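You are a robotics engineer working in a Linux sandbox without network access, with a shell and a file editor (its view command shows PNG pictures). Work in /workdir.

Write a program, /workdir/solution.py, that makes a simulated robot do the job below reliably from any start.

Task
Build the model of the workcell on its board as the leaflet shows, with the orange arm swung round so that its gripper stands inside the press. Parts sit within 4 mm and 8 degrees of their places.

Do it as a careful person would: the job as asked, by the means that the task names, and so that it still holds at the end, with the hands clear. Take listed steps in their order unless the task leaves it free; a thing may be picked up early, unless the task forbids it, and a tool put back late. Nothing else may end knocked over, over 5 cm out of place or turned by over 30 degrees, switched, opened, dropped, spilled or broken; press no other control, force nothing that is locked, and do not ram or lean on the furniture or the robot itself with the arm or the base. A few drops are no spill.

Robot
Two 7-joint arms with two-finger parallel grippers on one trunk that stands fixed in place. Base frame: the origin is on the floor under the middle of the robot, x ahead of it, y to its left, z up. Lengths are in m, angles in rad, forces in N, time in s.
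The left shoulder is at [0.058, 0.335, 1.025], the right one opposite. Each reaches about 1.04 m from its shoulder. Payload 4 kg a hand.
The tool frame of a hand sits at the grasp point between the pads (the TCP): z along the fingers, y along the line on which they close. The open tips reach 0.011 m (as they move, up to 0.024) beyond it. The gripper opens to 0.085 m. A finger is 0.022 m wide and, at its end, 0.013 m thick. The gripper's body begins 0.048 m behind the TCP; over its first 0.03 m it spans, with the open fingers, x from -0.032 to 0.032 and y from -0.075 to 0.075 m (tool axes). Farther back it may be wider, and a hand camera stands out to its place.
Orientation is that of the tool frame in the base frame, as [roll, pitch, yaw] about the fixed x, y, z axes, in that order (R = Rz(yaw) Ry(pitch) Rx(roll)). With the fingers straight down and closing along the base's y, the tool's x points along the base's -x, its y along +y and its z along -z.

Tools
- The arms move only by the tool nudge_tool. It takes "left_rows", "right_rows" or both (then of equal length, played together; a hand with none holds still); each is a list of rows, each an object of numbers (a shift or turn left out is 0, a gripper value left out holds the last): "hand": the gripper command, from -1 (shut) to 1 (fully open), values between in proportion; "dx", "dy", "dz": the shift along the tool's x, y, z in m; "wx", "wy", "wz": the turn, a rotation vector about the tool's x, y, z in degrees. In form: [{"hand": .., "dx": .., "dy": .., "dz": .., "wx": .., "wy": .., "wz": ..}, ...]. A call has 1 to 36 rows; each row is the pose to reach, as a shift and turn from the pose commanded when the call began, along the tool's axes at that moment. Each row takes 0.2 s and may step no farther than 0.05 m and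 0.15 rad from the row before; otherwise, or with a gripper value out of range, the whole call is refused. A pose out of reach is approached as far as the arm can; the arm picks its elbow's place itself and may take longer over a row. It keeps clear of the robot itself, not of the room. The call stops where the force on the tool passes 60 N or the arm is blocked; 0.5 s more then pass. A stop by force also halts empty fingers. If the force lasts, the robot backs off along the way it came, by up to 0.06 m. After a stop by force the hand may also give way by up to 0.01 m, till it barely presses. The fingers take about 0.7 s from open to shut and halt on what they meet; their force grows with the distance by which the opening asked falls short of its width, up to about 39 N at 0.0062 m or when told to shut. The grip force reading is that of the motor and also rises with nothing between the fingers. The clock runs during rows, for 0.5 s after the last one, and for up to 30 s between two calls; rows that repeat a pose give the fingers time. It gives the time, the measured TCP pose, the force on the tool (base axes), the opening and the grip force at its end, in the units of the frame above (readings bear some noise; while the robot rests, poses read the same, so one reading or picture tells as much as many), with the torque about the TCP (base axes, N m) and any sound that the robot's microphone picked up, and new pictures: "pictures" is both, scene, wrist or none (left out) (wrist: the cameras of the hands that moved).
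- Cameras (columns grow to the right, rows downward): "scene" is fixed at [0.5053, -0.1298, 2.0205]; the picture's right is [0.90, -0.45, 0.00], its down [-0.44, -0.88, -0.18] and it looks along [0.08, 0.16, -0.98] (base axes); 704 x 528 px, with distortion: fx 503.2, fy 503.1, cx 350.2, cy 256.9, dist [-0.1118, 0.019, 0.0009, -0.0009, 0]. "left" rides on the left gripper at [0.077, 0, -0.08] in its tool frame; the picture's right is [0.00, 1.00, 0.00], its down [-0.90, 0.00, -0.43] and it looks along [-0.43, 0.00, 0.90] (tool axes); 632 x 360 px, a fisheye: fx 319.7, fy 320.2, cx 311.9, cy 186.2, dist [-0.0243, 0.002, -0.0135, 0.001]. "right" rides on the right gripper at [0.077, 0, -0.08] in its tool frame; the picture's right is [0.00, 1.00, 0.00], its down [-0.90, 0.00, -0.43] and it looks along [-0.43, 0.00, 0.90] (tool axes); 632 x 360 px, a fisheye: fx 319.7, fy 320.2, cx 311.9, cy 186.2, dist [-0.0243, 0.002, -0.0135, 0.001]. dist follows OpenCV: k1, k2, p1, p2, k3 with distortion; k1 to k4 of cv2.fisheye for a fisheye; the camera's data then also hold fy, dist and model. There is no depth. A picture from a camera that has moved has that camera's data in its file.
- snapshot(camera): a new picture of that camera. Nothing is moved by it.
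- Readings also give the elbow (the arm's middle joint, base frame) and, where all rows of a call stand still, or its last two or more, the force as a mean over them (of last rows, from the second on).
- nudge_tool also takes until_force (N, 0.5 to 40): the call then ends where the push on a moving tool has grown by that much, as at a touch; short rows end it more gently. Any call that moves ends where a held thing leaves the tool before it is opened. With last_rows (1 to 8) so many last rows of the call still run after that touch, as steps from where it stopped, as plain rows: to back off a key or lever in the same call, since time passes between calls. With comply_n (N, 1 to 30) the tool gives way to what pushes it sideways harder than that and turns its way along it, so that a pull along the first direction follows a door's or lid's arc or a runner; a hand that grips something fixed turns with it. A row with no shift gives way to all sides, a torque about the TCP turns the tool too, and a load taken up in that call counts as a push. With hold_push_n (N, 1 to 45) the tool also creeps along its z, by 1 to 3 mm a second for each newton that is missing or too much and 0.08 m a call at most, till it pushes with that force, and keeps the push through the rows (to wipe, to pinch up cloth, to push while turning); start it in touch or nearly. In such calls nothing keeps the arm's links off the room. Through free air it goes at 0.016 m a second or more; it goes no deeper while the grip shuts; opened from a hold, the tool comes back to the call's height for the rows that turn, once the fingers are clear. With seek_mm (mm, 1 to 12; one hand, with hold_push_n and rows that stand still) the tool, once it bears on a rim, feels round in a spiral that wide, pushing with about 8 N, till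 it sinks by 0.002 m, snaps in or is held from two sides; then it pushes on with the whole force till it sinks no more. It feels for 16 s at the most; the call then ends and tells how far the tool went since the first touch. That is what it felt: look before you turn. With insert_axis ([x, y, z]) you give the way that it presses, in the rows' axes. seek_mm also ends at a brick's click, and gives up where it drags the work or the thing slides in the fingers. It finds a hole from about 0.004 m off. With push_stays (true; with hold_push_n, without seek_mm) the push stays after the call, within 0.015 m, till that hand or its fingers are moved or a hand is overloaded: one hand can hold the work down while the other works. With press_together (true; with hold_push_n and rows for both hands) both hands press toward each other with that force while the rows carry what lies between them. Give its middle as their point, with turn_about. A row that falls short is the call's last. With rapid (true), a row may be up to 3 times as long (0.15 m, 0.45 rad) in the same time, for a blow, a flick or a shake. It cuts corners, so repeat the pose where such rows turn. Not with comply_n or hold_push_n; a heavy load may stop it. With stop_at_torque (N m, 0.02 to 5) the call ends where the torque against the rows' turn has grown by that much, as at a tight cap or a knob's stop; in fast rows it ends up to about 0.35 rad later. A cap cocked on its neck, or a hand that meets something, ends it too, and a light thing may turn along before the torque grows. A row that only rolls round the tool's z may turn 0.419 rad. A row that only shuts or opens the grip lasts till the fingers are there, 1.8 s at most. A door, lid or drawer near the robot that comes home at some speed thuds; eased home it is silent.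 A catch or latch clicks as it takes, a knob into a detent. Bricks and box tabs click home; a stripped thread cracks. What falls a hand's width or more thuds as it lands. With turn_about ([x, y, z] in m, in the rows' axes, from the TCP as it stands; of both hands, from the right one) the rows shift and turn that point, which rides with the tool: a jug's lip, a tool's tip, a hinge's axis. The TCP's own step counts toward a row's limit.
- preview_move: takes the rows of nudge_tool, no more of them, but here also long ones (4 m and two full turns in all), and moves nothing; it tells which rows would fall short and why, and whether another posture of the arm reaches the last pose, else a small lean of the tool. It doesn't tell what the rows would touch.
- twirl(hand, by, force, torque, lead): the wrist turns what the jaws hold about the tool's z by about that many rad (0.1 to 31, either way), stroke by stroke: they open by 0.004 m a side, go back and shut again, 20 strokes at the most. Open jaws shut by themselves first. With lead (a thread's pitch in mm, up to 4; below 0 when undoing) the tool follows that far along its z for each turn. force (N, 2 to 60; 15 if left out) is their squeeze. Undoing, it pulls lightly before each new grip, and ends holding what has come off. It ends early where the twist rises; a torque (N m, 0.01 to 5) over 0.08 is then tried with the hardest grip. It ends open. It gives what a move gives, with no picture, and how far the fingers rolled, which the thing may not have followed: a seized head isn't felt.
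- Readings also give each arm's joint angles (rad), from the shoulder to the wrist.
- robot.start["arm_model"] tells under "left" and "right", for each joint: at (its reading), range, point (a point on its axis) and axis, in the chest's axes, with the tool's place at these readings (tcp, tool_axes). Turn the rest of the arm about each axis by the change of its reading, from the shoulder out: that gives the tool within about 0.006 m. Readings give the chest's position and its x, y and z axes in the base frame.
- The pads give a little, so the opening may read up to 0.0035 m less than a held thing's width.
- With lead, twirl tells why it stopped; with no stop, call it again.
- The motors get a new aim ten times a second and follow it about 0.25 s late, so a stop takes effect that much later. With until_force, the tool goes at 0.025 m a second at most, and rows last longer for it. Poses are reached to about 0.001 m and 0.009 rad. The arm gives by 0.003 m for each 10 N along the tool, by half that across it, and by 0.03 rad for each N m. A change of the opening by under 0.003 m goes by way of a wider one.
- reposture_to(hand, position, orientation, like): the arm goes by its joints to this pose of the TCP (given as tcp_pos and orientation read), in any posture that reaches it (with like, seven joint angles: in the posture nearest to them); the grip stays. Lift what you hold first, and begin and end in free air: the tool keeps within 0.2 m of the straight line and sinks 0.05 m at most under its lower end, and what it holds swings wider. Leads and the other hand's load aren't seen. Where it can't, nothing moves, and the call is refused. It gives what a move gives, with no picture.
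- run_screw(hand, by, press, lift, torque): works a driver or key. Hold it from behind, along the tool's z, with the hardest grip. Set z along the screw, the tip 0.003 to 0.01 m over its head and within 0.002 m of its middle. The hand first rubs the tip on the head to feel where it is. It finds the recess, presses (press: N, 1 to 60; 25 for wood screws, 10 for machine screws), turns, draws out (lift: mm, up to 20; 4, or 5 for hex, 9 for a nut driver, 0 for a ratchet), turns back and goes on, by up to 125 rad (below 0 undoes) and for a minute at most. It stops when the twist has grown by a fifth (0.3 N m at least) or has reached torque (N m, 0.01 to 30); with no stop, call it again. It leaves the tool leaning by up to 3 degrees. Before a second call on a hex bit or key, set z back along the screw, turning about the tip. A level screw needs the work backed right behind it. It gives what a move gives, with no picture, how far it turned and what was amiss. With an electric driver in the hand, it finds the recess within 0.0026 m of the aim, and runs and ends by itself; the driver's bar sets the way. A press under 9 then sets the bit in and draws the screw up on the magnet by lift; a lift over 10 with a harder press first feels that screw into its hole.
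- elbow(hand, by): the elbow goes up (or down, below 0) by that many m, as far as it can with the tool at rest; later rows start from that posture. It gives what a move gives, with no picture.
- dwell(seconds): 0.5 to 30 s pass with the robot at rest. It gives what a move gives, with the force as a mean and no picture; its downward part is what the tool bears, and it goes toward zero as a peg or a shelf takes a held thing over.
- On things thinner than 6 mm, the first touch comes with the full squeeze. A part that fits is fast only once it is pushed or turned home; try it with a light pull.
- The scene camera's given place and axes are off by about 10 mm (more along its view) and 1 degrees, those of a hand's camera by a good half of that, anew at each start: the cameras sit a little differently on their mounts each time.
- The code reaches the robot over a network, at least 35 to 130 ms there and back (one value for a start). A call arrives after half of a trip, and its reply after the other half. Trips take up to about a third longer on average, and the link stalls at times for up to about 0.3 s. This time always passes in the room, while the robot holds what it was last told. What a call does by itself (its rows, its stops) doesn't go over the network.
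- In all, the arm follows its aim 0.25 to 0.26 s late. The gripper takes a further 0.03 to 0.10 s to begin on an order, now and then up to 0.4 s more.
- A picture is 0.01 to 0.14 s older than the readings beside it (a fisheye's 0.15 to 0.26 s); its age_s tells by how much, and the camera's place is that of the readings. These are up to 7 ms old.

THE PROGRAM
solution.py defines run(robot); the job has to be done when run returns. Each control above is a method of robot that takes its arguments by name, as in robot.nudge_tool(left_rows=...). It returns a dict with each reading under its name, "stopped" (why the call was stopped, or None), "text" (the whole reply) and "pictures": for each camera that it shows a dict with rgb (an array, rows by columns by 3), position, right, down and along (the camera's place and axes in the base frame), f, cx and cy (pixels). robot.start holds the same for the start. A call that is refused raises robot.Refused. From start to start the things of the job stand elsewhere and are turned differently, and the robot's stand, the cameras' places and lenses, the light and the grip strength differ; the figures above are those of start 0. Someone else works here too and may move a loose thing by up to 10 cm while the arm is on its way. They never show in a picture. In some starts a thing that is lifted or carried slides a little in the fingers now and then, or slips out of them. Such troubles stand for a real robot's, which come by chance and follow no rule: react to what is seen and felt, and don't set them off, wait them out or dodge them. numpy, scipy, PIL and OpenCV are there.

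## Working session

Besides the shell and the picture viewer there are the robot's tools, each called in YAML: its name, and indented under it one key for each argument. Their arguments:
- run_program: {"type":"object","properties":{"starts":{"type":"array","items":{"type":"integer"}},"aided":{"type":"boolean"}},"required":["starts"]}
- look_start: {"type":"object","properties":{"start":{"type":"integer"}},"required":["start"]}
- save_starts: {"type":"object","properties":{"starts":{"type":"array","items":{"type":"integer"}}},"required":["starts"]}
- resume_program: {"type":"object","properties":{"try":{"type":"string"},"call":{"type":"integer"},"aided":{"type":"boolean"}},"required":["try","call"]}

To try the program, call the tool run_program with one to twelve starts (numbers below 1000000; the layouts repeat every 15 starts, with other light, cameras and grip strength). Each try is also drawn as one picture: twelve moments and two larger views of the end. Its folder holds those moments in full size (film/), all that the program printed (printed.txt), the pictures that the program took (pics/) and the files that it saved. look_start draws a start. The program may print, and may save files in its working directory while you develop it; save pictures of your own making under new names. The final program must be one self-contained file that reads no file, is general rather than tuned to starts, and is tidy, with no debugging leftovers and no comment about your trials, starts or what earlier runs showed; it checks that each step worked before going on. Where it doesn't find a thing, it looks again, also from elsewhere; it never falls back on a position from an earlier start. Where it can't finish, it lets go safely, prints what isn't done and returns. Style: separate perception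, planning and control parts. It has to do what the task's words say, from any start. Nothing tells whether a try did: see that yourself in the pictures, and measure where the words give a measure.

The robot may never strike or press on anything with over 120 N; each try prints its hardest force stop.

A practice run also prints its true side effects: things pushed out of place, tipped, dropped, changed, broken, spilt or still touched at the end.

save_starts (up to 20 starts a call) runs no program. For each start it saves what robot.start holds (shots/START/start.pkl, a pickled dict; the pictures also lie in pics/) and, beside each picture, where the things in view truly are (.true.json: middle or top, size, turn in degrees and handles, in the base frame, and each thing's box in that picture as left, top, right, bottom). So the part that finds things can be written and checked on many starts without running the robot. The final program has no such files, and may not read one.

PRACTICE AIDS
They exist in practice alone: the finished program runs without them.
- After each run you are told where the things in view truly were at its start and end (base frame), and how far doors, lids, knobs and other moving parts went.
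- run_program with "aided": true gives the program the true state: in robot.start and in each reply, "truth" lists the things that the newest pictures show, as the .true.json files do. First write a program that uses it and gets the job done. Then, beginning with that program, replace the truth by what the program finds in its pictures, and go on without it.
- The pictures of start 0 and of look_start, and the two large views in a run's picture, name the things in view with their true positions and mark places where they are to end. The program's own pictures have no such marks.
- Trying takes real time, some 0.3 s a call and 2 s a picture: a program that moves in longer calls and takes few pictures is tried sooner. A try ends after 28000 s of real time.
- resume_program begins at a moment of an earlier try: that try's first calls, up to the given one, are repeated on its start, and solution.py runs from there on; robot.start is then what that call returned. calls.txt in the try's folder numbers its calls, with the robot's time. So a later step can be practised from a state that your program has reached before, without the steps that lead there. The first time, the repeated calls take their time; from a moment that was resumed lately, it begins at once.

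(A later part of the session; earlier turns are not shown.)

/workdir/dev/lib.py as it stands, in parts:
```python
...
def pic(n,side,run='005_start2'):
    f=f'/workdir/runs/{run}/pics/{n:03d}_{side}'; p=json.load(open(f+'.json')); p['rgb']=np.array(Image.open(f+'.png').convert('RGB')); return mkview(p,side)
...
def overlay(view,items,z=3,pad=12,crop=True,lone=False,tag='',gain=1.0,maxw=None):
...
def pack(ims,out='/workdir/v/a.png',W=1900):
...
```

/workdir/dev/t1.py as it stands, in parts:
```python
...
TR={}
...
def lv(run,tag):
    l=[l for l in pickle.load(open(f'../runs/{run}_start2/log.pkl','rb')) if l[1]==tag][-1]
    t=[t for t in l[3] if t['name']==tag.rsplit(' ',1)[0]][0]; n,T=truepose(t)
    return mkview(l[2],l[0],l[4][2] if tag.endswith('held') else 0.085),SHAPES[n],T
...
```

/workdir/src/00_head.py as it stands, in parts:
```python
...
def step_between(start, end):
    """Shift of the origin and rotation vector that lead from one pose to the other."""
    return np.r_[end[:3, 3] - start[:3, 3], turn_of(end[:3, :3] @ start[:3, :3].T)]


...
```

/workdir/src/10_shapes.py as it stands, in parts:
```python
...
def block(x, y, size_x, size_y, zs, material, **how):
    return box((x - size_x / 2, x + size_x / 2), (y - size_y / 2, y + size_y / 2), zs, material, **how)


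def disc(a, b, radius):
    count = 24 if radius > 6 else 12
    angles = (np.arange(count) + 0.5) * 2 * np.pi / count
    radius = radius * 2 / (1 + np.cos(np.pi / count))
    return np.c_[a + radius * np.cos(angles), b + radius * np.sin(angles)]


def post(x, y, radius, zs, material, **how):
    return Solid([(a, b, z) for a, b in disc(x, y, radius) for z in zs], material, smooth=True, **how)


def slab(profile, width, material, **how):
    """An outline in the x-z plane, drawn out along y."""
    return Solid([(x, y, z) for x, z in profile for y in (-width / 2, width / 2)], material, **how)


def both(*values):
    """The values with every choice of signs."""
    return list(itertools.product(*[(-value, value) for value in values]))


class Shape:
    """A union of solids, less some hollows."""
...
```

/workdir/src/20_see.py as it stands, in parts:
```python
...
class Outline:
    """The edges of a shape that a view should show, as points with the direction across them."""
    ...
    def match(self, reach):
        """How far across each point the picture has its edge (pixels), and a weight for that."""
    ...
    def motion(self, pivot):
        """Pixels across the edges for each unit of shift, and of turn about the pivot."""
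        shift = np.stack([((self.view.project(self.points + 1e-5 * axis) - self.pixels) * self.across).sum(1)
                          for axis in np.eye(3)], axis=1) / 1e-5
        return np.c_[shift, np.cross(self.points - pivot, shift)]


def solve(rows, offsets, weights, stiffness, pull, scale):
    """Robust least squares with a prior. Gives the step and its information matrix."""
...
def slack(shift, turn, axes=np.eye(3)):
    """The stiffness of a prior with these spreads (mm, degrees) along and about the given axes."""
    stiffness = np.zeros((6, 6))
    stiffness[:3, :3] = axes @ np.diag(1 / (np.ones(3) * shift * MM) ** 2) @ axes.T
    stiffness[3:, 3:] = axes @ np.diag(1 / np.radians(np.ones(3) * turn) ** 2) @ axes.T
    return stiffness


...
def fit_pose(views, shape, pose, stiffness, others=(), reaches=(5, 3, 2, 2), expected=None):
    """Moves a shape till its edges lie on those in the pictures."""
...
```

View /workdir/v/a.png

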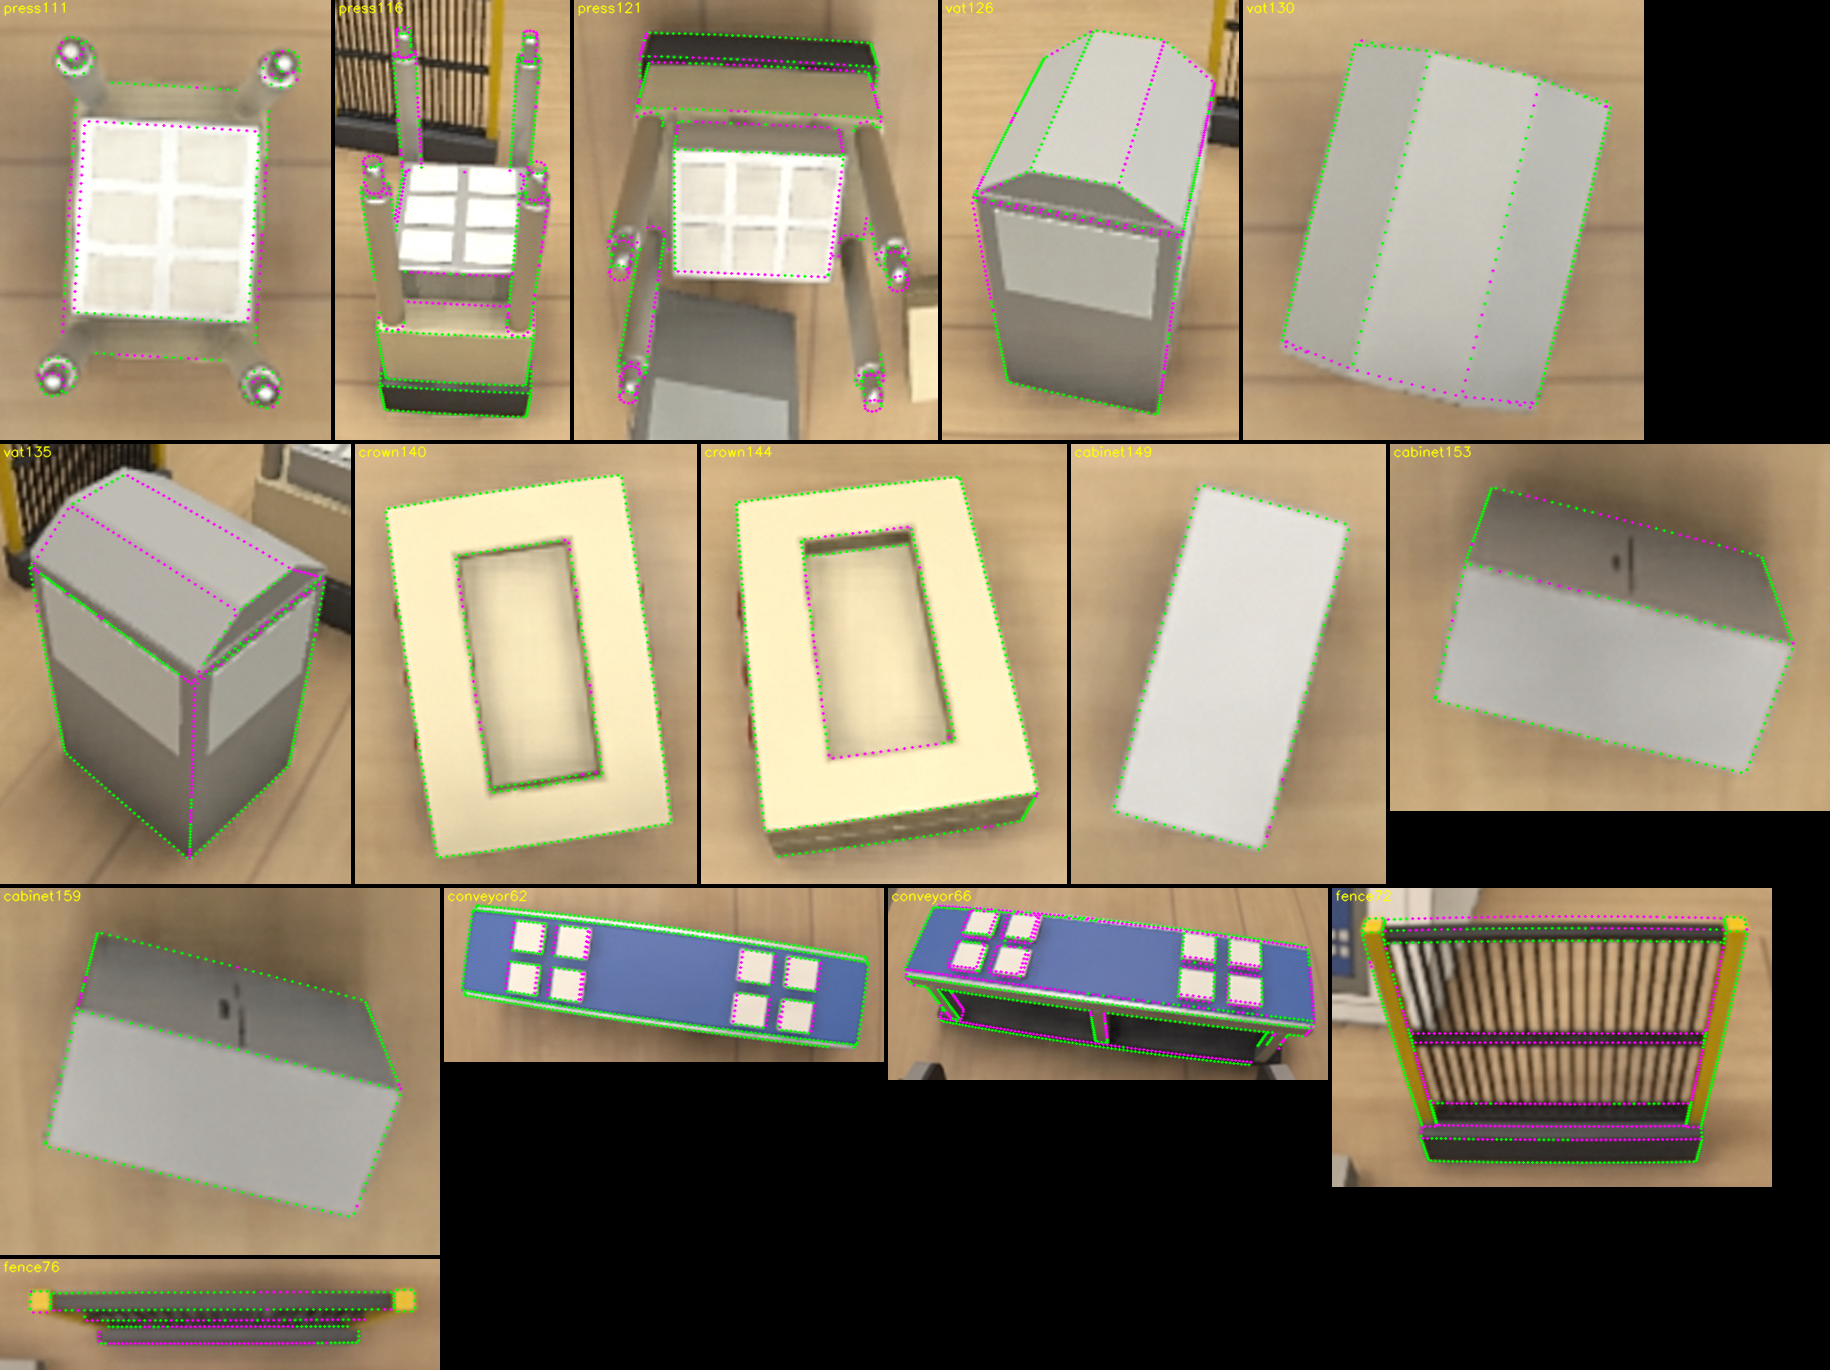

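```bash
cd /workdir/dev && cat > dims.py <<'EOF'
from t1 import *
class Par(dict):
    def __call__(s,k,v): return s.setdefault(k,float(v))
def build(n,P):
    if n=='pedestal': return [box(P('w',44),P('w',44),(0,P('h',20)),SLATE),post(0,0,P('r',5),(P('h',20),P('H',43)),STEEL)],[]
    if n=='arm':
        h=P('h',22); T=P('T',57); cx,cz=P('cx',3),P('cz',32)
        return [post(0,0,P('R',19),(0,h),ORANGE),slab(disc(cx,cz,P('r',10.5)),P('w',27),ORANGE,smooth=True),slab(disc(cx,cz,P('r2',6)),P('w2',30),SLATE,smooth=True),
          slab([(P('x0',-9),h),(P('x1',11),h),(P('x1',11),P('z1',32)),(P('x2',-5),T),(P('x3',-24),T),(P('x3',-24),P('z3',53))],P('lw',18),ORANGE),
          block(P('px',-15),0,P('p',8),P('p',8),(T,P('H',75)),STEEL)],[]
    if n=='forearm':
        a=P('a',22)/2; h=P('h',17); t=P('t',4); cx=P('cx',-72)
        return [box(2*a,P('b',20),(0,h),ORANGE),box((a,P('m',23)),P('mw',14),(P('m0',2),P('m1',15)),SLATE),
         slab([(-a,P('b0',0.5)),(-a,P('b1',15)),(-68,P('b2',13)),(-68,P('b3',0.5))],P('bw',15),ORANGE),
         slab(disc(cx,P('cz',8),P('r',7.5)),P('cw',17),ORANGE,smooth=True),box((P('e',-102),cx),P('tw',14),(P('t0',0),t),ORANGE),
         block(P('px',-92),0,P('p',7.5),P('p',7.5),(t,P('H',16.5)),STEEL)],[box(P('s',9),P('s',9),(0,h),ORANGE)]
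    if n=='gripper':
        a=P('a',17); h=P('h',12.5); t=P('t',7); x=P('x',-33.5)
        return [box(a,a,(0,h),STEEL),box((x,-a/2),P('nw',12),(P('n0',0),P('nt',7)),STEEL),box((P('e',-77.5),x),P('w',36),(P('t0',0),t),STEEL)]+[post(x,y,P('r',2.7),(t,P('c',10)),BLUE) for x,s in ((P('c1',-68.5),P('s1',6)),(P('c2',-45.5),P('s2',13))) for y in (-s,s)],[box(P('s',9),P('s',9),(0,h),STEEL)]
    if n=='crown': return [box(P('a',54),P('b',80),(0,P('h',20)),CREAM)],[box(P('pa',25.4),P('pb',53.4),(P('pz',13),P('h',20)),CREAM)]
    if n=='cabinet': return [box(P('a',24),P('b',52),(0,P('h',40)),GREY)],[]
    if n=='vat':
        a=P('a',50); h=P('h',86); ra=P('ra',24); t=P('t',10); H=P('H',98)
        return [box(a,P('b',60),(0,h),GREY),slab([(-ra,h),(-t,H),(t,H),(ra,h)],P('rb',58),GREY)],[]
    if n=='press':
        h1,h2,h3,h4=P('h1',20),P('h2',52),P('h3',68),P('h4',112); px,py=P('px',20),P('py',31)
        return [box(P('a',54),P('b',76),(0,h1),BLACK),box(P('a2',50),P('b2',70),(h1,h2),CREAM),box(P('a3',42),P('b3',46),(h2,h3),STEEL)]+[post(x,y,P('r',3.7),(h2,h4),STEEL) for x,y in both(px,py)]+[post(x,y,P('r2',2.2),(h4,P('H',121)),STEEL) for x,y in both(px,py)],[]
    if n=='conveyor':
        h0,h1,h2,h3=P('h0',4),P('h1',40),P('h2',48),P('h3',50)
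        return [box(P('a',42),P('b',180),(0,h0),BLACK),box(P('fa',42),P('fb',180),(h1,h2),STEEL),box(P('ba',37),P('bb',181),(46,h3),BLUE)]+[block(x,y,P('la',6),P('lb',6),(h0,h1),STEEL) for x in (-P('lx',17),P('lx',17)) for y in (-P('ly',80),0,P('ly',80))]+[block(x,y,P('ta',13),P('tb',14),(h3,P('H',53.5)),WHITE) for x,y in both(P('tx',9),P('ty1',39.5))+both(P('tx',9),P('ty2',59.5))],[]
    if n=='fence':
        h=P('h',15); p=P('p',5); px=P('px',42.5); w=2*px-p; t=P('t',4)
        return [box(P('a',90),P('b',14),(0,h),BLACK),box(w,t,(P('r0',96),P('r1',99.5)),BLACK),box(w,t,(P('m0',58),P('m1',62)),BLACK),box(w,t,(h,P('k',28)),BLACK),box(w,1.0,(P('k',28),P('r0',96)),BARS,crisp=False)]+[block(x,0,p,p,(h,P('H',100)),YELLOW) for x in (-px,px)],[]
def weights_of(solids,pts):
    """express each point as a blend of two corners"""
    C=np.vstack([s.corners for s in solids]); E=[]; k=0
    for s in solids:
        for a,b in (s.edges if s.crisp else ()):
            E.append((k+np.argmin(np.linalg.norm(s.corners-a,axis=1)),k+np.argmin(np.linalg.norm(s.corners-b,axis=1))))
        k+=len(s.corners)
    E=np.array(E); A,B=C[E[:,0]],C[E[:,1]]; d=B-A
    t=np.clip(np.einsum('pej,ej->pe',pts[:,None]-A,d)/(d*d).sum(1),0,1); dist=np.linalg.norm(A+t[...,None]*d-pts[:,None],axis=2); e=dist.argmin(1); t=t[np.arange(len(pts)),e]
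    W=np.zeros((len(pts),len(C))); W[np.arange(len(pts)),E[e,0]]=1-t; W[np.arange(len(pts)),E[e,1]]=t; return W
def corners(n,P):
    a,b=build(n,P); return np.vstack([s.corners for s in a+b])
def fitdims(n,data,fixed=(),prior=1.5,start=None,sl=(1.2,0.5),builder=None):
    P=Par(start or {}); build(n,P); P0=dict(P); keys=[k for k in P if k not in fixed]; K=len(keys)
    poses=[d[1] for d in data]
    for reach in (4,3,3,2,2,2,1.5,1.5):
        a,b=build(n,P); S=Shape(a,b,1.2); C=corners(n,P); D=[]
        for k in keys:
            Q=Par(P); Q[k]+=0.01; D.append((corners(n,Q)-C)/0.01)
        D=np.array(D); H=np.eye(K)/prior**2; g=H@np.array([P0[k]-P[k] for k in keys])
        for i,d in enumerate(data):
            v=d[0]; oth=d[2] if len(d)>2 else ()
            f=fit_pose([v],S,poses[i],slack(*sl),oth,reaches=(reach+1,reach),expected=d[1]); poses[i]=f.pose
            o=Outline(v,S,f.pose,oth,lone=False); off,w=o.match(reach); M=o.motion(f.pose[:3,3])
            if len(off)<10: continue
            W=weights_of(a+b,o.local); J=np.einsum('kpj,pj->pk',W@D@f.pose[:3,:3].T,M[:,:3])
            tr=w/(1+(off/(reach/2.5))**2)**2
            A=M.T@(M*tr[:,None])+slack(*sl); Bm=M.T@(J*tr[:,None]); Ai=np.linalg.inv(A)
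            H+=J.T@(J*tr[:,None])-Bm.T@Ai@Bm; g+=J.T@(off*tr)-Bm.T@Ai@(M.T@(off*tr)+slack(*sl)@step_between(f.pose,d[1]))
        st=np.linalg.solve(H,g)
        for k,s in zip(keys,st): P[k]+=s
    sd=np.sqrt(np.diag(np.linalg.inv(H)))
    print(n,' '.join(f'{k}={P[k]:.1f}({s:.1f})' for k,s in zip(keys,sd)))
    a,b=build(n,P); S=Shape(a,b,1.2)
    print('  dz',[round(step_between(d[1],p)[2]*1e3,1) for d,p in zip(data,poses)])
    return [overlay(d[0],[(S,p)],maxw=370 if n not in('forearm','conveyor') else 620,gain=1.2) for d,p in zip(data,poses)]
def held(r,*tags):
    out=[]
    for t in tags:
        try: v,s,T=lv(r,t); out.append((v,T))
        except Exception as e: print('no',t,e)
    return out
def tab(n,side,*ks): return [(pic(k,side),TR[n][1]) for k in ks]
if __name__=='__main__':
    ims=[]
    for n in sys.argv[1:]:
        if n=='pedestal': ims+=fitdims(n,tab(n,'right',36,41,46,52,57)+held('007','model pedestal pre','model pedestal side','model pedestal end','model pedestal diag'))
        if n=='arm': ims+=fitdims(n,tab('arm2','right',41,46,52,57)+held('008',*['orange model arm '+k for k in ('pre','side','end','diag','end2')]))
        if n=='forearm': ims+=fitdims(n,tab(n,'right',22,27,31,36,41)+held('007',*['orange model forearm '+k for k in ('pre','side','diag')]))
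        if n=='gripper': ims+=fitdims(n,tab(n,'right',22,27,31,41,66,72)+held('008','model gripper pre'))
        if n=='crown': ims+=fitdims(n,tab(n,'left',140,144,149,153)+held('007',*['model press crown '+k for k in ('pre','side','end','diag')]))
        if n=='cabinet': ims+=fitdims(n,tab(n,'left',149,153,159,140))
        if n=='vat': ims+=fitdims(n,tab(n,'left',126,130,135,111,140))
        if n=='press': ims+=fitdims(n,tab(n,'left',111,116,121,149,153,135))
        if n=='conveyor': ims+=fitdims(n,tab(n,'right',62,66,14))
        if n=='fence': ims+=fitdims(n,tab(n,'right',72,76,22,31)+tab('fenceL','left',116,126))
    pack(ims)
EOF
python dims.py pedestal arm forearm gripper
```

```text
pedestal w=43.8(0.1) h=20.8(0.1) r=4.8(0.1) H=42.3(0.2)
  dz [np.float64(-0.1), np.float64(-1.2), np.float64(2.1), np.float64(1.6), np.float64(-1.8), np.float64(-0.2), np.float64(-1.8), np.float64(-2.0), np.float64(-1.4)]Traceback (most recent call last):
  File "/workdir/dev/dims.py", line 81, in <module>
    if n=='arm': ims+=fitdims(n,tab('arm2','right',41,46,52,57)+held('008',*['orange model arm '+k for k in ('pre','side','end','diag','end2')]))
                      ~~~~~~~^^^^^^^^^^^^^^^^^^^^^^^^^^^^^^^^^^^^^^^^^^^^^^^^^^^^^^^^^^^^^^^^^^^^^^^^^^^^^^^^^^^^^^^^^^^^^^^^^^^^^^^^^^^^^^^^^^^^
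  File "/workdir/dev/dims.py", line 52, in fitdims
    Q=Par(P); Q[k]+=0.01; D.append((corners(n,Q)-C)/0.01)
                                    ~~~~~~~~~~~~^~
ValueError: operands could not be broadcast together with shapes (164,3) (140,3) 
```

View /workdir/v/a.png

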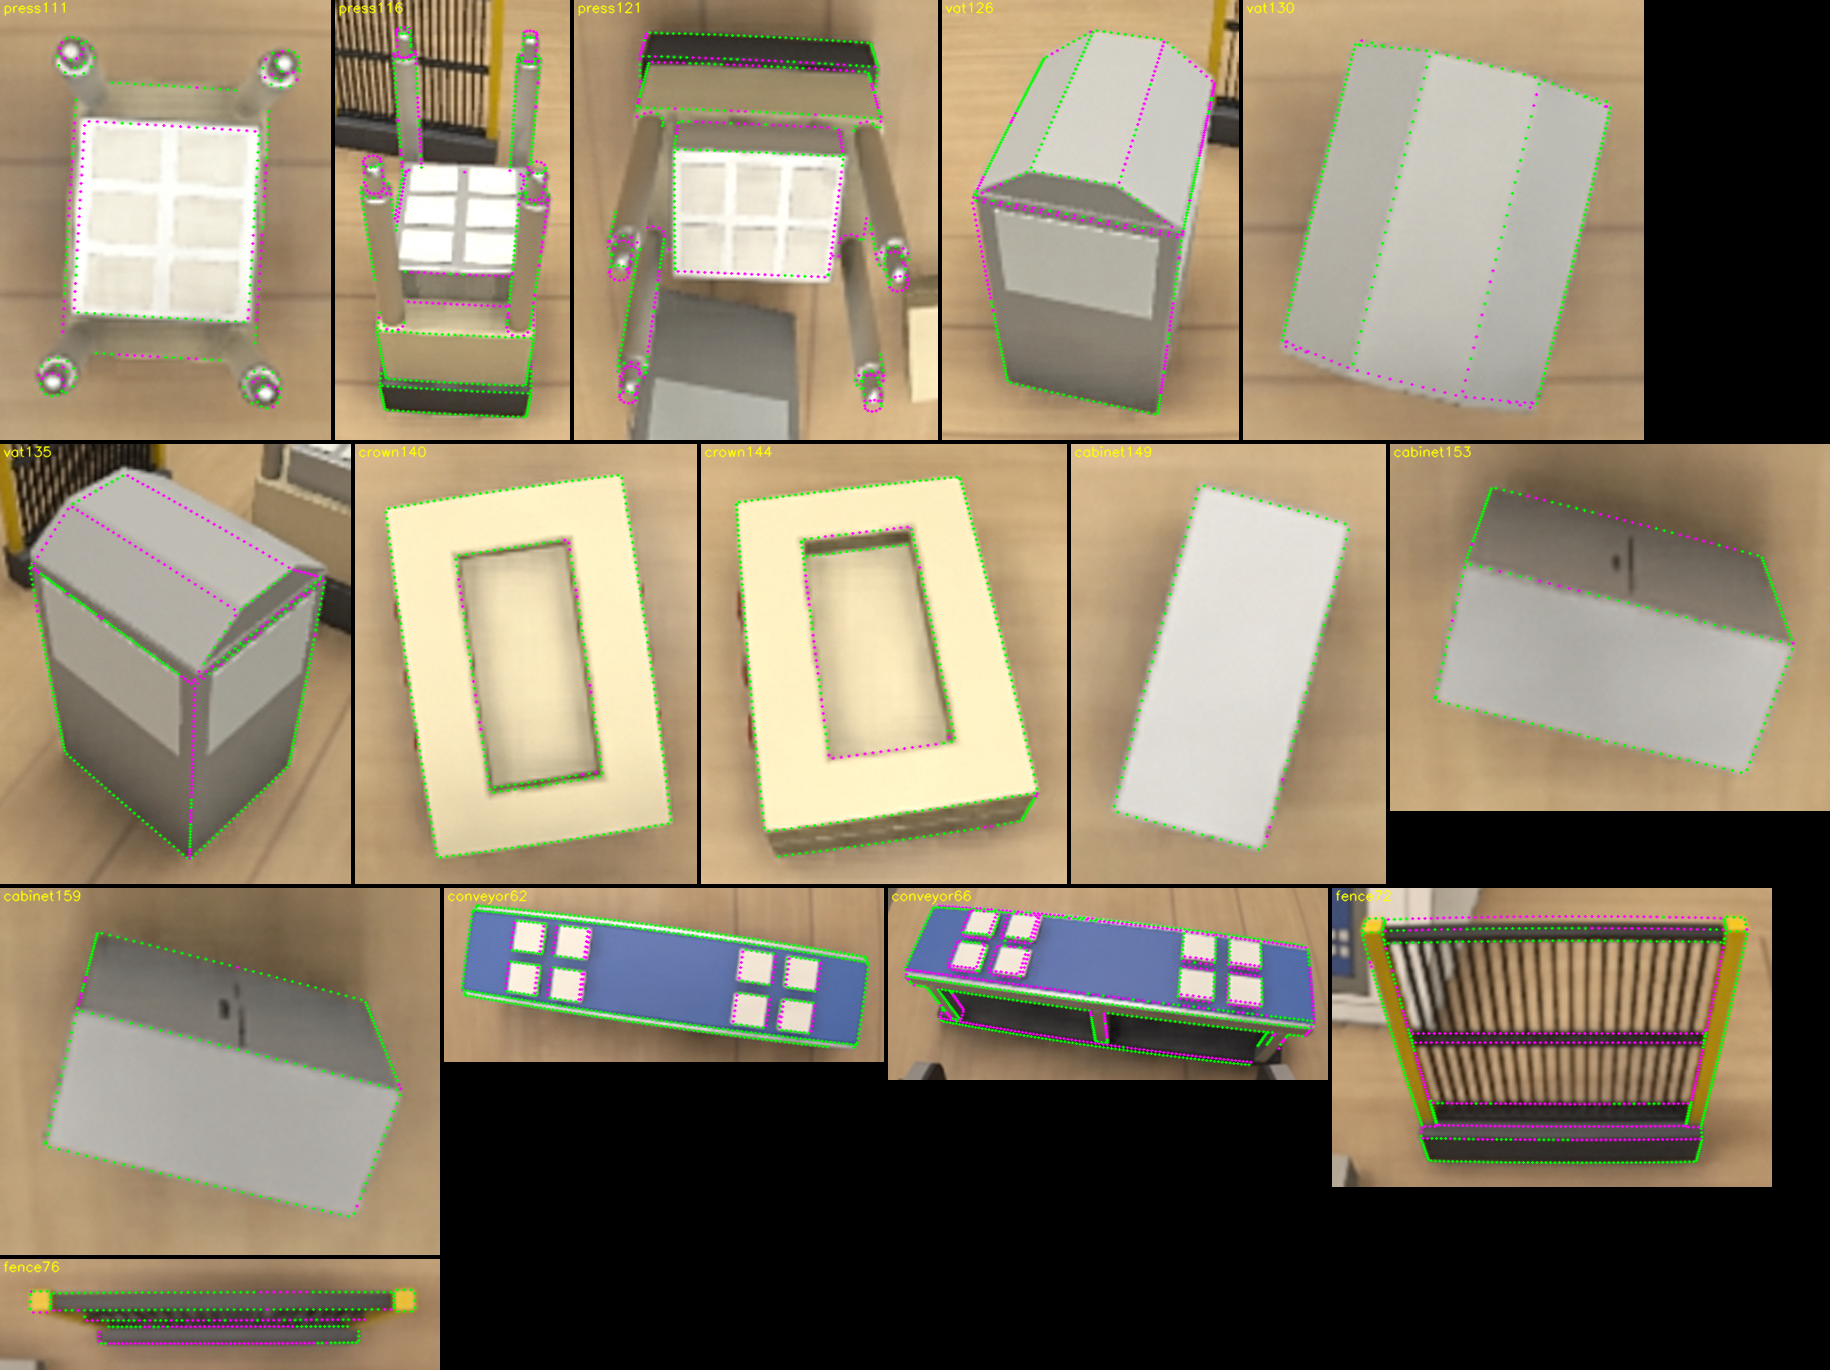

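```bash
cd /workdir/dev && python - <<'EOF'
s=open('dims.py').read()
s=s.replace("class Par(dict):","""import lib
def disc(a,b,radius,count=24):
    angles = (np.arange(count) + 0.5) * 2 * np.pi / count
    radius = radius * 2 / (1 + np.cos(np.pi / count))
    return np.c_[a + radius * np.cos(angles), b + radius * np.sin(angles)]
lib.disc=disc
class Par(dict):""").replace("round(step_between(d[1],p)[2]*1e3,1)","round(float(step_between(d[1],p)[2]*1e3),1)")
open('dims.py','w').write(s)
EOF
python dims.py arm forearm gripper pedestal
```

```text
arm h=21.8(0.1) T=57.5(0.2) cx=3.2(0.1) cz=31.5(0.1) R=18.9(0.1) r=9.6(0.1) w=25.8(0.1) r2=5.6(0.1) w2=29.2(0.2) x0=-7.9(0.2) x1=12.3(0.2) z1=33.9(0.5) x2=-6.4(0.2) x3=-23.5(0.2) z3=52.1(0.5) lw=17.4(0.1) px=-15.0(0.2) p=7.2(0.1) H=74.6(0.2)
  dz [-1.1, -0.5, 0.6, -1.4, 0.1, -0.3, 0.3, 0.4, -0.1]
forearm a=21.3(0.1) h=16.4(0.2) t=4.3(0.3) cx=-72.5(0.2) b=19.2(0.1) m=23.5(0.1) mw=13.0(0.2) m0=1.6(0.2) m1=14.4(0.2) b0=0.2(0.2) b1=14.8(0.2) b2=12.2(0.3) b3=-0.1(0.3) bw=14.2(0.1) cz=8.1(0.3) r=7.4(0.1) cw=17.6(0.2) e=-102.1(0.3) tw=13.4(0.1) t0=-0.1(0.3) px=-93.2(0.3) p=7.0(0.1) H=16.9(0.3) s=8.8(0.1)
  dz [0.9, 1.1, 0.5, 0.5, -1.5, 0.2, -0.9, -0.8]
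gripper a=17.4(0.1) h=12.1(0.3) t=8.8(0.3) x=-32.9(0.1) nw=11.5(0.1) n0=-0.6(0.5) nt=8.2(0.3) e=-77.1(0.2) w=35.1(0.1) t0=-0.5(0.4) c1=-68.7(0.2) s1=6.0(0.0) c2=-45.5(0.1) s2=13.1(0.1) r=2.9(0.0) c=9.1(0.3) s=9.8(0.1)
  dz [0.2, 0.4, -0.7, -1.3, -0.6, -0.5, -1.0]
pedestal w=43.8(0.1) h=20.8(0.1) r=4.9(0.0) H=42.4(0.2)
  dz [-0.0, -1.2, 2.2, 1.6, -1.8, -0.1, -1.8, -1.9, -1.3]
```

View /workdir/v/a.png

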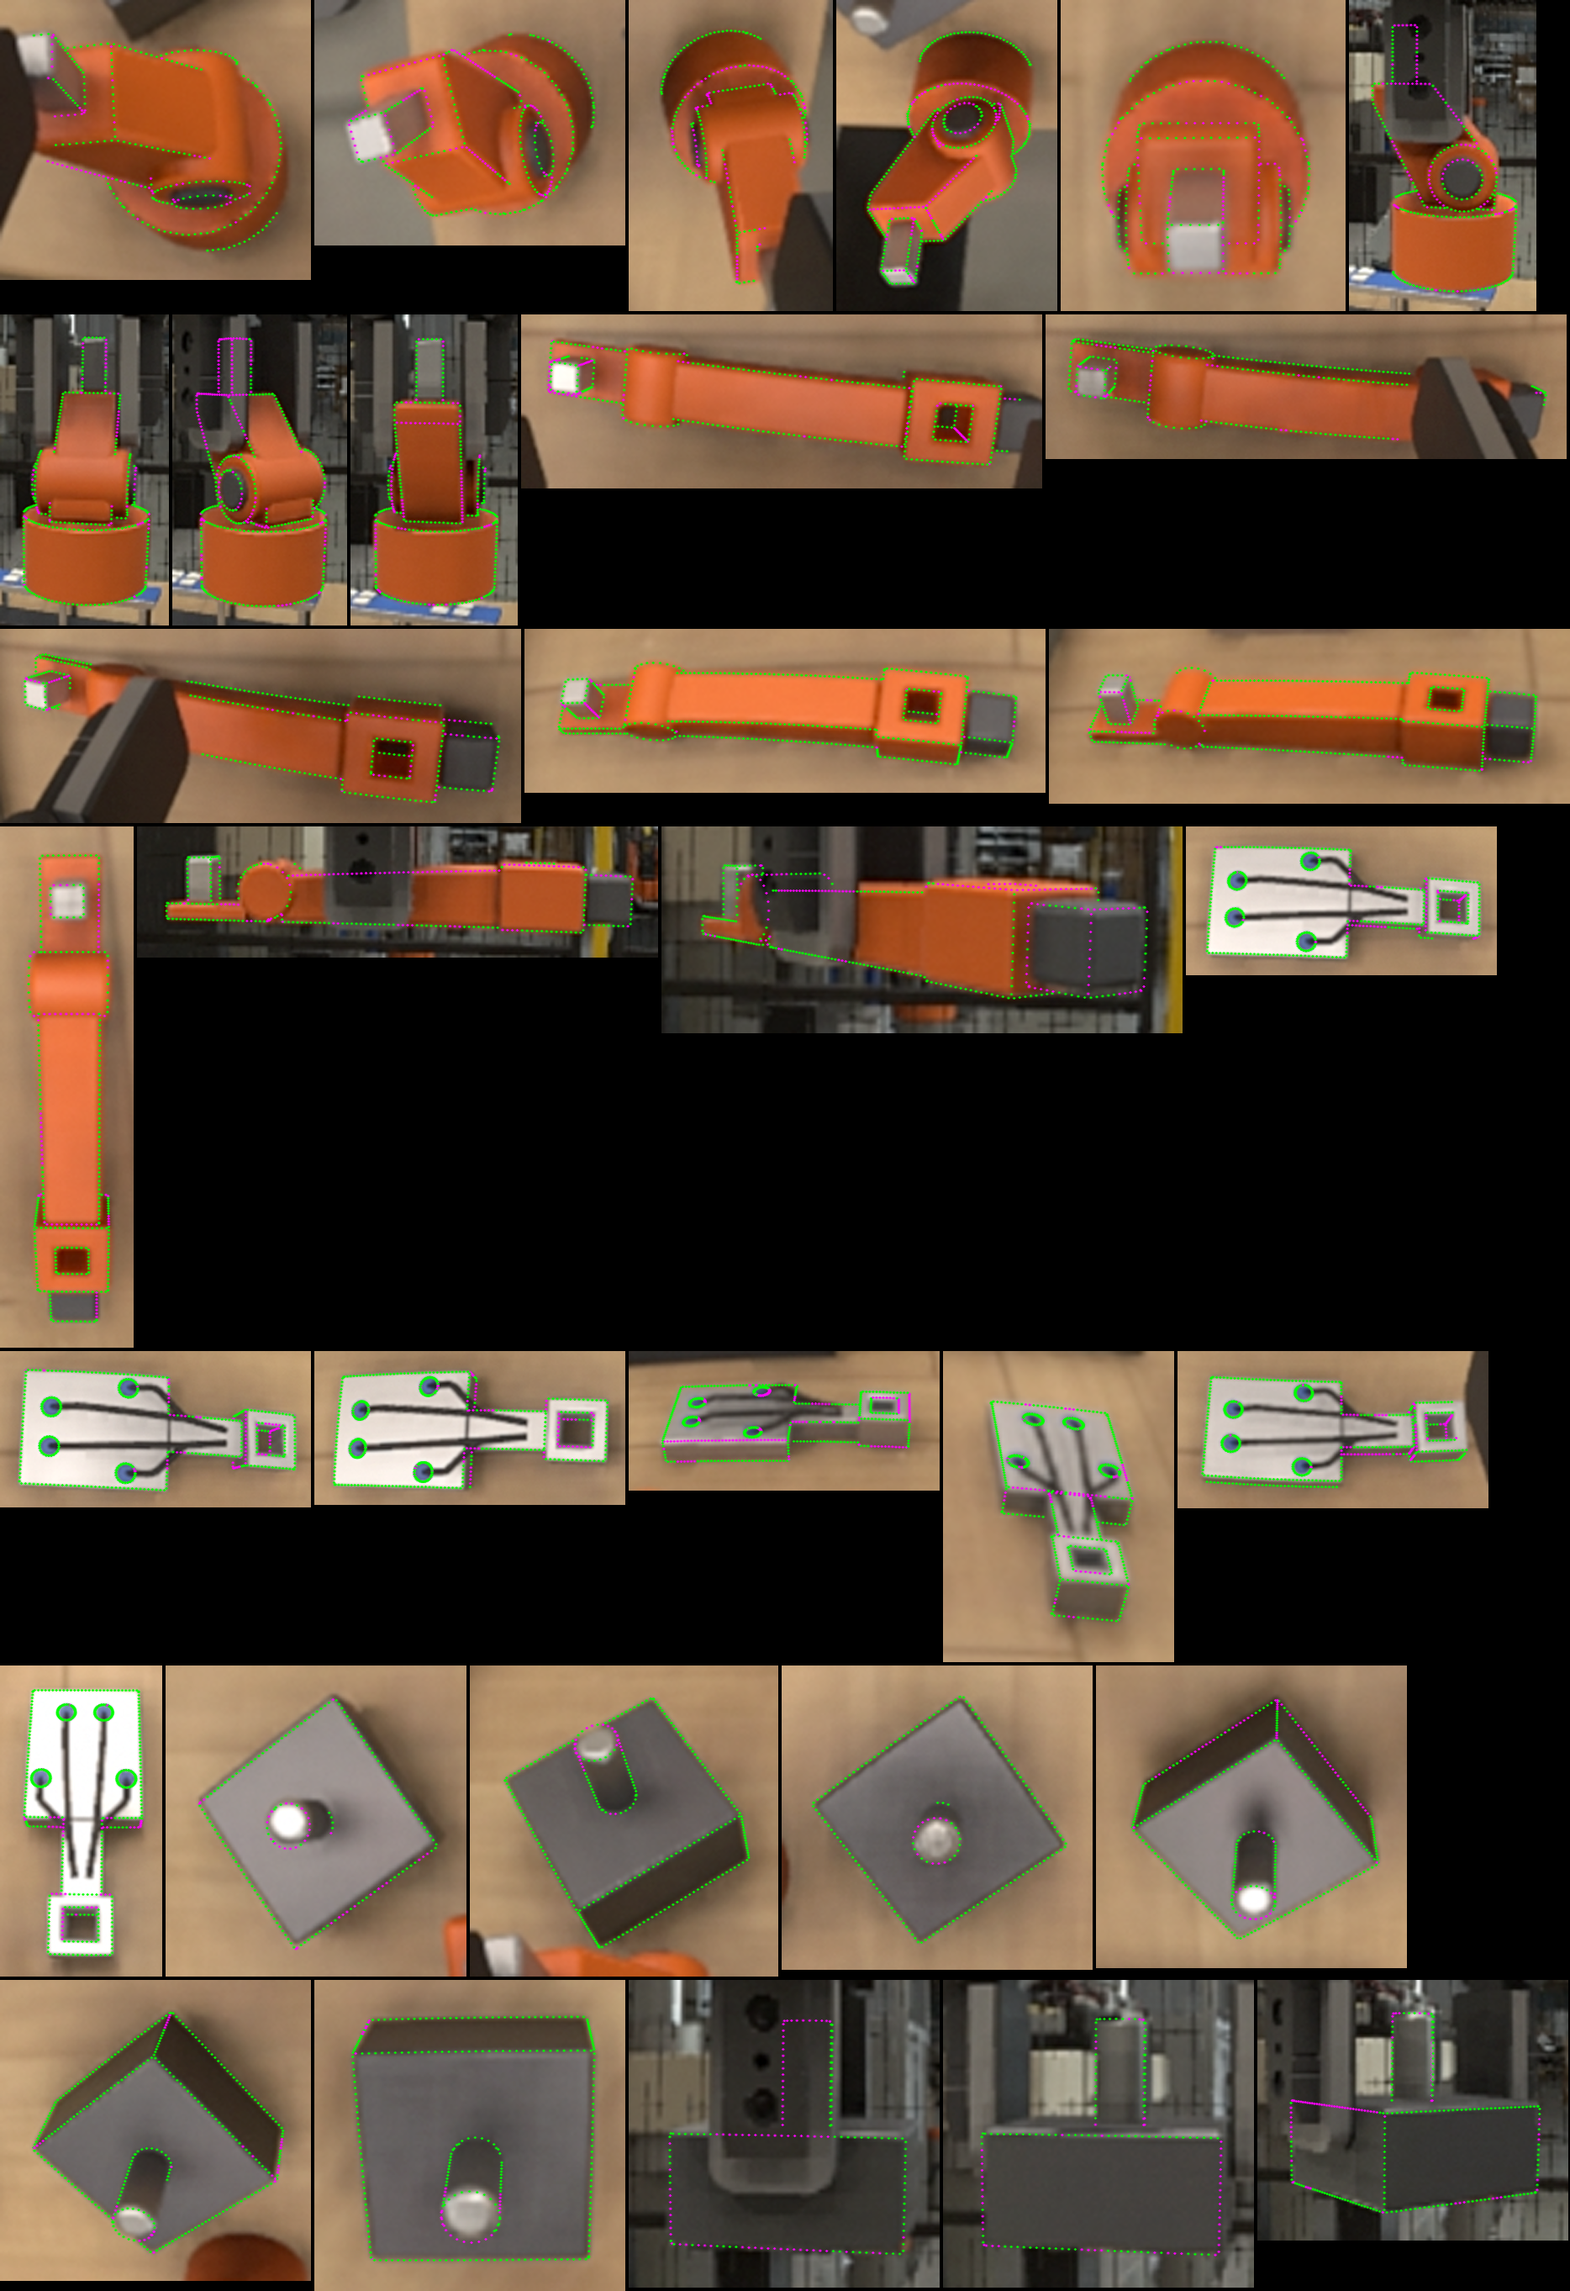

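```bash
cd /workdir/dev && sleep 3; cp ../v/a.png ../v/b.png; python dims.py crown cabinet vat press conveyor fence; grep -n "arm_model\|range" -r ../runs/00[2-4]*/printed.txt | cut -c1-1500 | head -5
```

```text
crown a=53.7(0.1) b=79.9(0.2) h=19.4(0.1) pa=25.7(0.1) pb=53.4(0.2) pz=12.5(0.2)
  dz [-0.1, -1.0, 0.3, 0.0, -0.2, -1.1, -1.3, -1.5]
cabinet a=23.5(0.1) b=51.3(0.2) h=39.3(0.4)
  dz [-0.6, 0.7, -0.1, 0.2]
vat a=49.7(0.1) h=88.1(0.3) ra=24.9(0.1) t=10.2(0.1) H=98.0(0.3) b=59.0(0.2) rb=59.7(0.2)
  dz [0.2, 1.3, 0.5, -1.7, -0.7]
press h1=22.6(0.2) h2=55.2(0.2) h3=70.8(0.2) h4=112.1(0.3) px=19.9(0.0) py=31.1(0.1) a=53.7(0.2) b=75.9(0.3) a2=49.5(0.2) b2=71.7(0.2) a3=43.2(0.2) b3=46.9(0.1) r=4.0(0.0) r2=2.6(0.0) H=121.6(0.3)
  dz [-0.6, -0.0, 1.0, 0.0, 1.9, 1.2]
conveyor h0=0.1(0.2) h1=40.8(0.5) h2=49.0(0.5) h3=49.2(0.5) a=42.3(0.6) b=179.8(1.2) fa=41.5(0.2) fb=180.4(0.7) ba=37.5(0.2) bb=181.7(0.7) lx=18.1(0.4) ly=78.8(0.4) la=5.8(0.4) lb=6.0(0.2) tx=9.1(0.1) ty1=38.4(0.1) ty2=58.6(0.2) ta=13.0(0.1) tb=14.1(0.1) H=53.0(0.5)
  dz [0.3, -0.7, 0.0]
fence h=16.6(0.1) p=4.9(0.1) px=42.5(0.1) t=4.0(0.1) a=89.2(0.2) b=14.7(0.2) r0=95.0(0.3) r1=97.3(0.3) m0=55.5(0.2) m1=60.7(0.2) k=28.7(0.2) H=99.3(0.3)
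  dz [-0.4, 0.5, 1.6, 0.7, 0.1, -0.8]
../runs/003_start2/printed.txt:1:dict_keys(['stopped', 'text', 't', 'left_tcp_pos', 'left_orientation', 'left_force', 'left_torque', 'left_finger_gap', 'left_grip_force', 'left_joint angles', 'left_elbow', 'right_tcp_pos', 'right_orientation', 'right_force', 'right_torque', 'right_finger_gap', 'right_grip_force', 'right_joint angles', 'right_elbow', 'chest position', 'chest axes', 'truth', 'pictures', 'arm_model'])
../runs/003_start2/printed.txt:2:{'left': {'at': [-0.14748, 0.46705, -0.67998, 1.4015, 0.29269, 1.3741, 2.60508], 'range': [[-3.05433, 3.05433], [-2.19911, 2.19911], [-3.05433, 3.05433], [0.03491, 2.53073], [-3.05433, 3.05433], [-2.04204, 2.04204], [-3.05433, 3.05433]], 'point': [[0.06, 0.33, -0.1284], [0.0592, 0.3353, 0.0], [0.152, 0.3556, 0.1878], [0.2429, 0.364, 0.3775], [0.4158, 0.2541, 0.3387], [0.505, 0.2009, 0.3181], [0.505, 0.2007, 0.1506]], 'axis': [[0.0, 0.0, -1.0], [-0.147, 0.9891, 0.0], [0.4454, 0.0662, 0.8929], [0.441, 0.8517, -0.2831], [0.8431, -0.5013, -0.1947], [0.511, 0.8596, -0.0001], [0.0005, -0.0004, -1.0]], 'slides': [False, False, False, False, False, False, False], 'tcp': [0.5051, 0.2006, 0.0086], 'tool_axes': [[-1.0, -0.0002, -0.0005], [-0.0002, 1.0, -0.0004], [0.0005, -0.0004, -1.0]]}, 'right': {'at': [-0.10158, 0.32097, -0.74124, 1.47986, 0.21694, 1.42401, 2.49547], 'range': [[-3.05433, 3.05433], [-2.19911, 2.19911], [-3.05433, 3.05433], [0.03491, 2.53073], [-3.05433, 3.05433], [-2.04204, 2.04204], [-3.05433, 3.05433]], 'point': [[0.06, -0.33, -0.1284], [0.0595, -0.3353, 0.0], [0.1248, -0.3484, 0.1996], [0.1873, -0.3501, 0.4006], [0.3484, -0.2209, 0.3716], [0.432, -0.1576, 0.3562], [0.4319, -0.1574, 0.1888]], 'axis': [[0.0, 0.0, 1.0], [0.1014, 0.9948, 0.0], [-0.3139, 0.032, -0.9489], [-0.5627, 0.7988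, 0.213], [-0.7901, -0.5954, 0.1456], [-0.6018, 0.7986, 0.0001], [-0.0004, -0.0005, 1.0]], 'slides': [False, False, False, False, False, False, False], '
```

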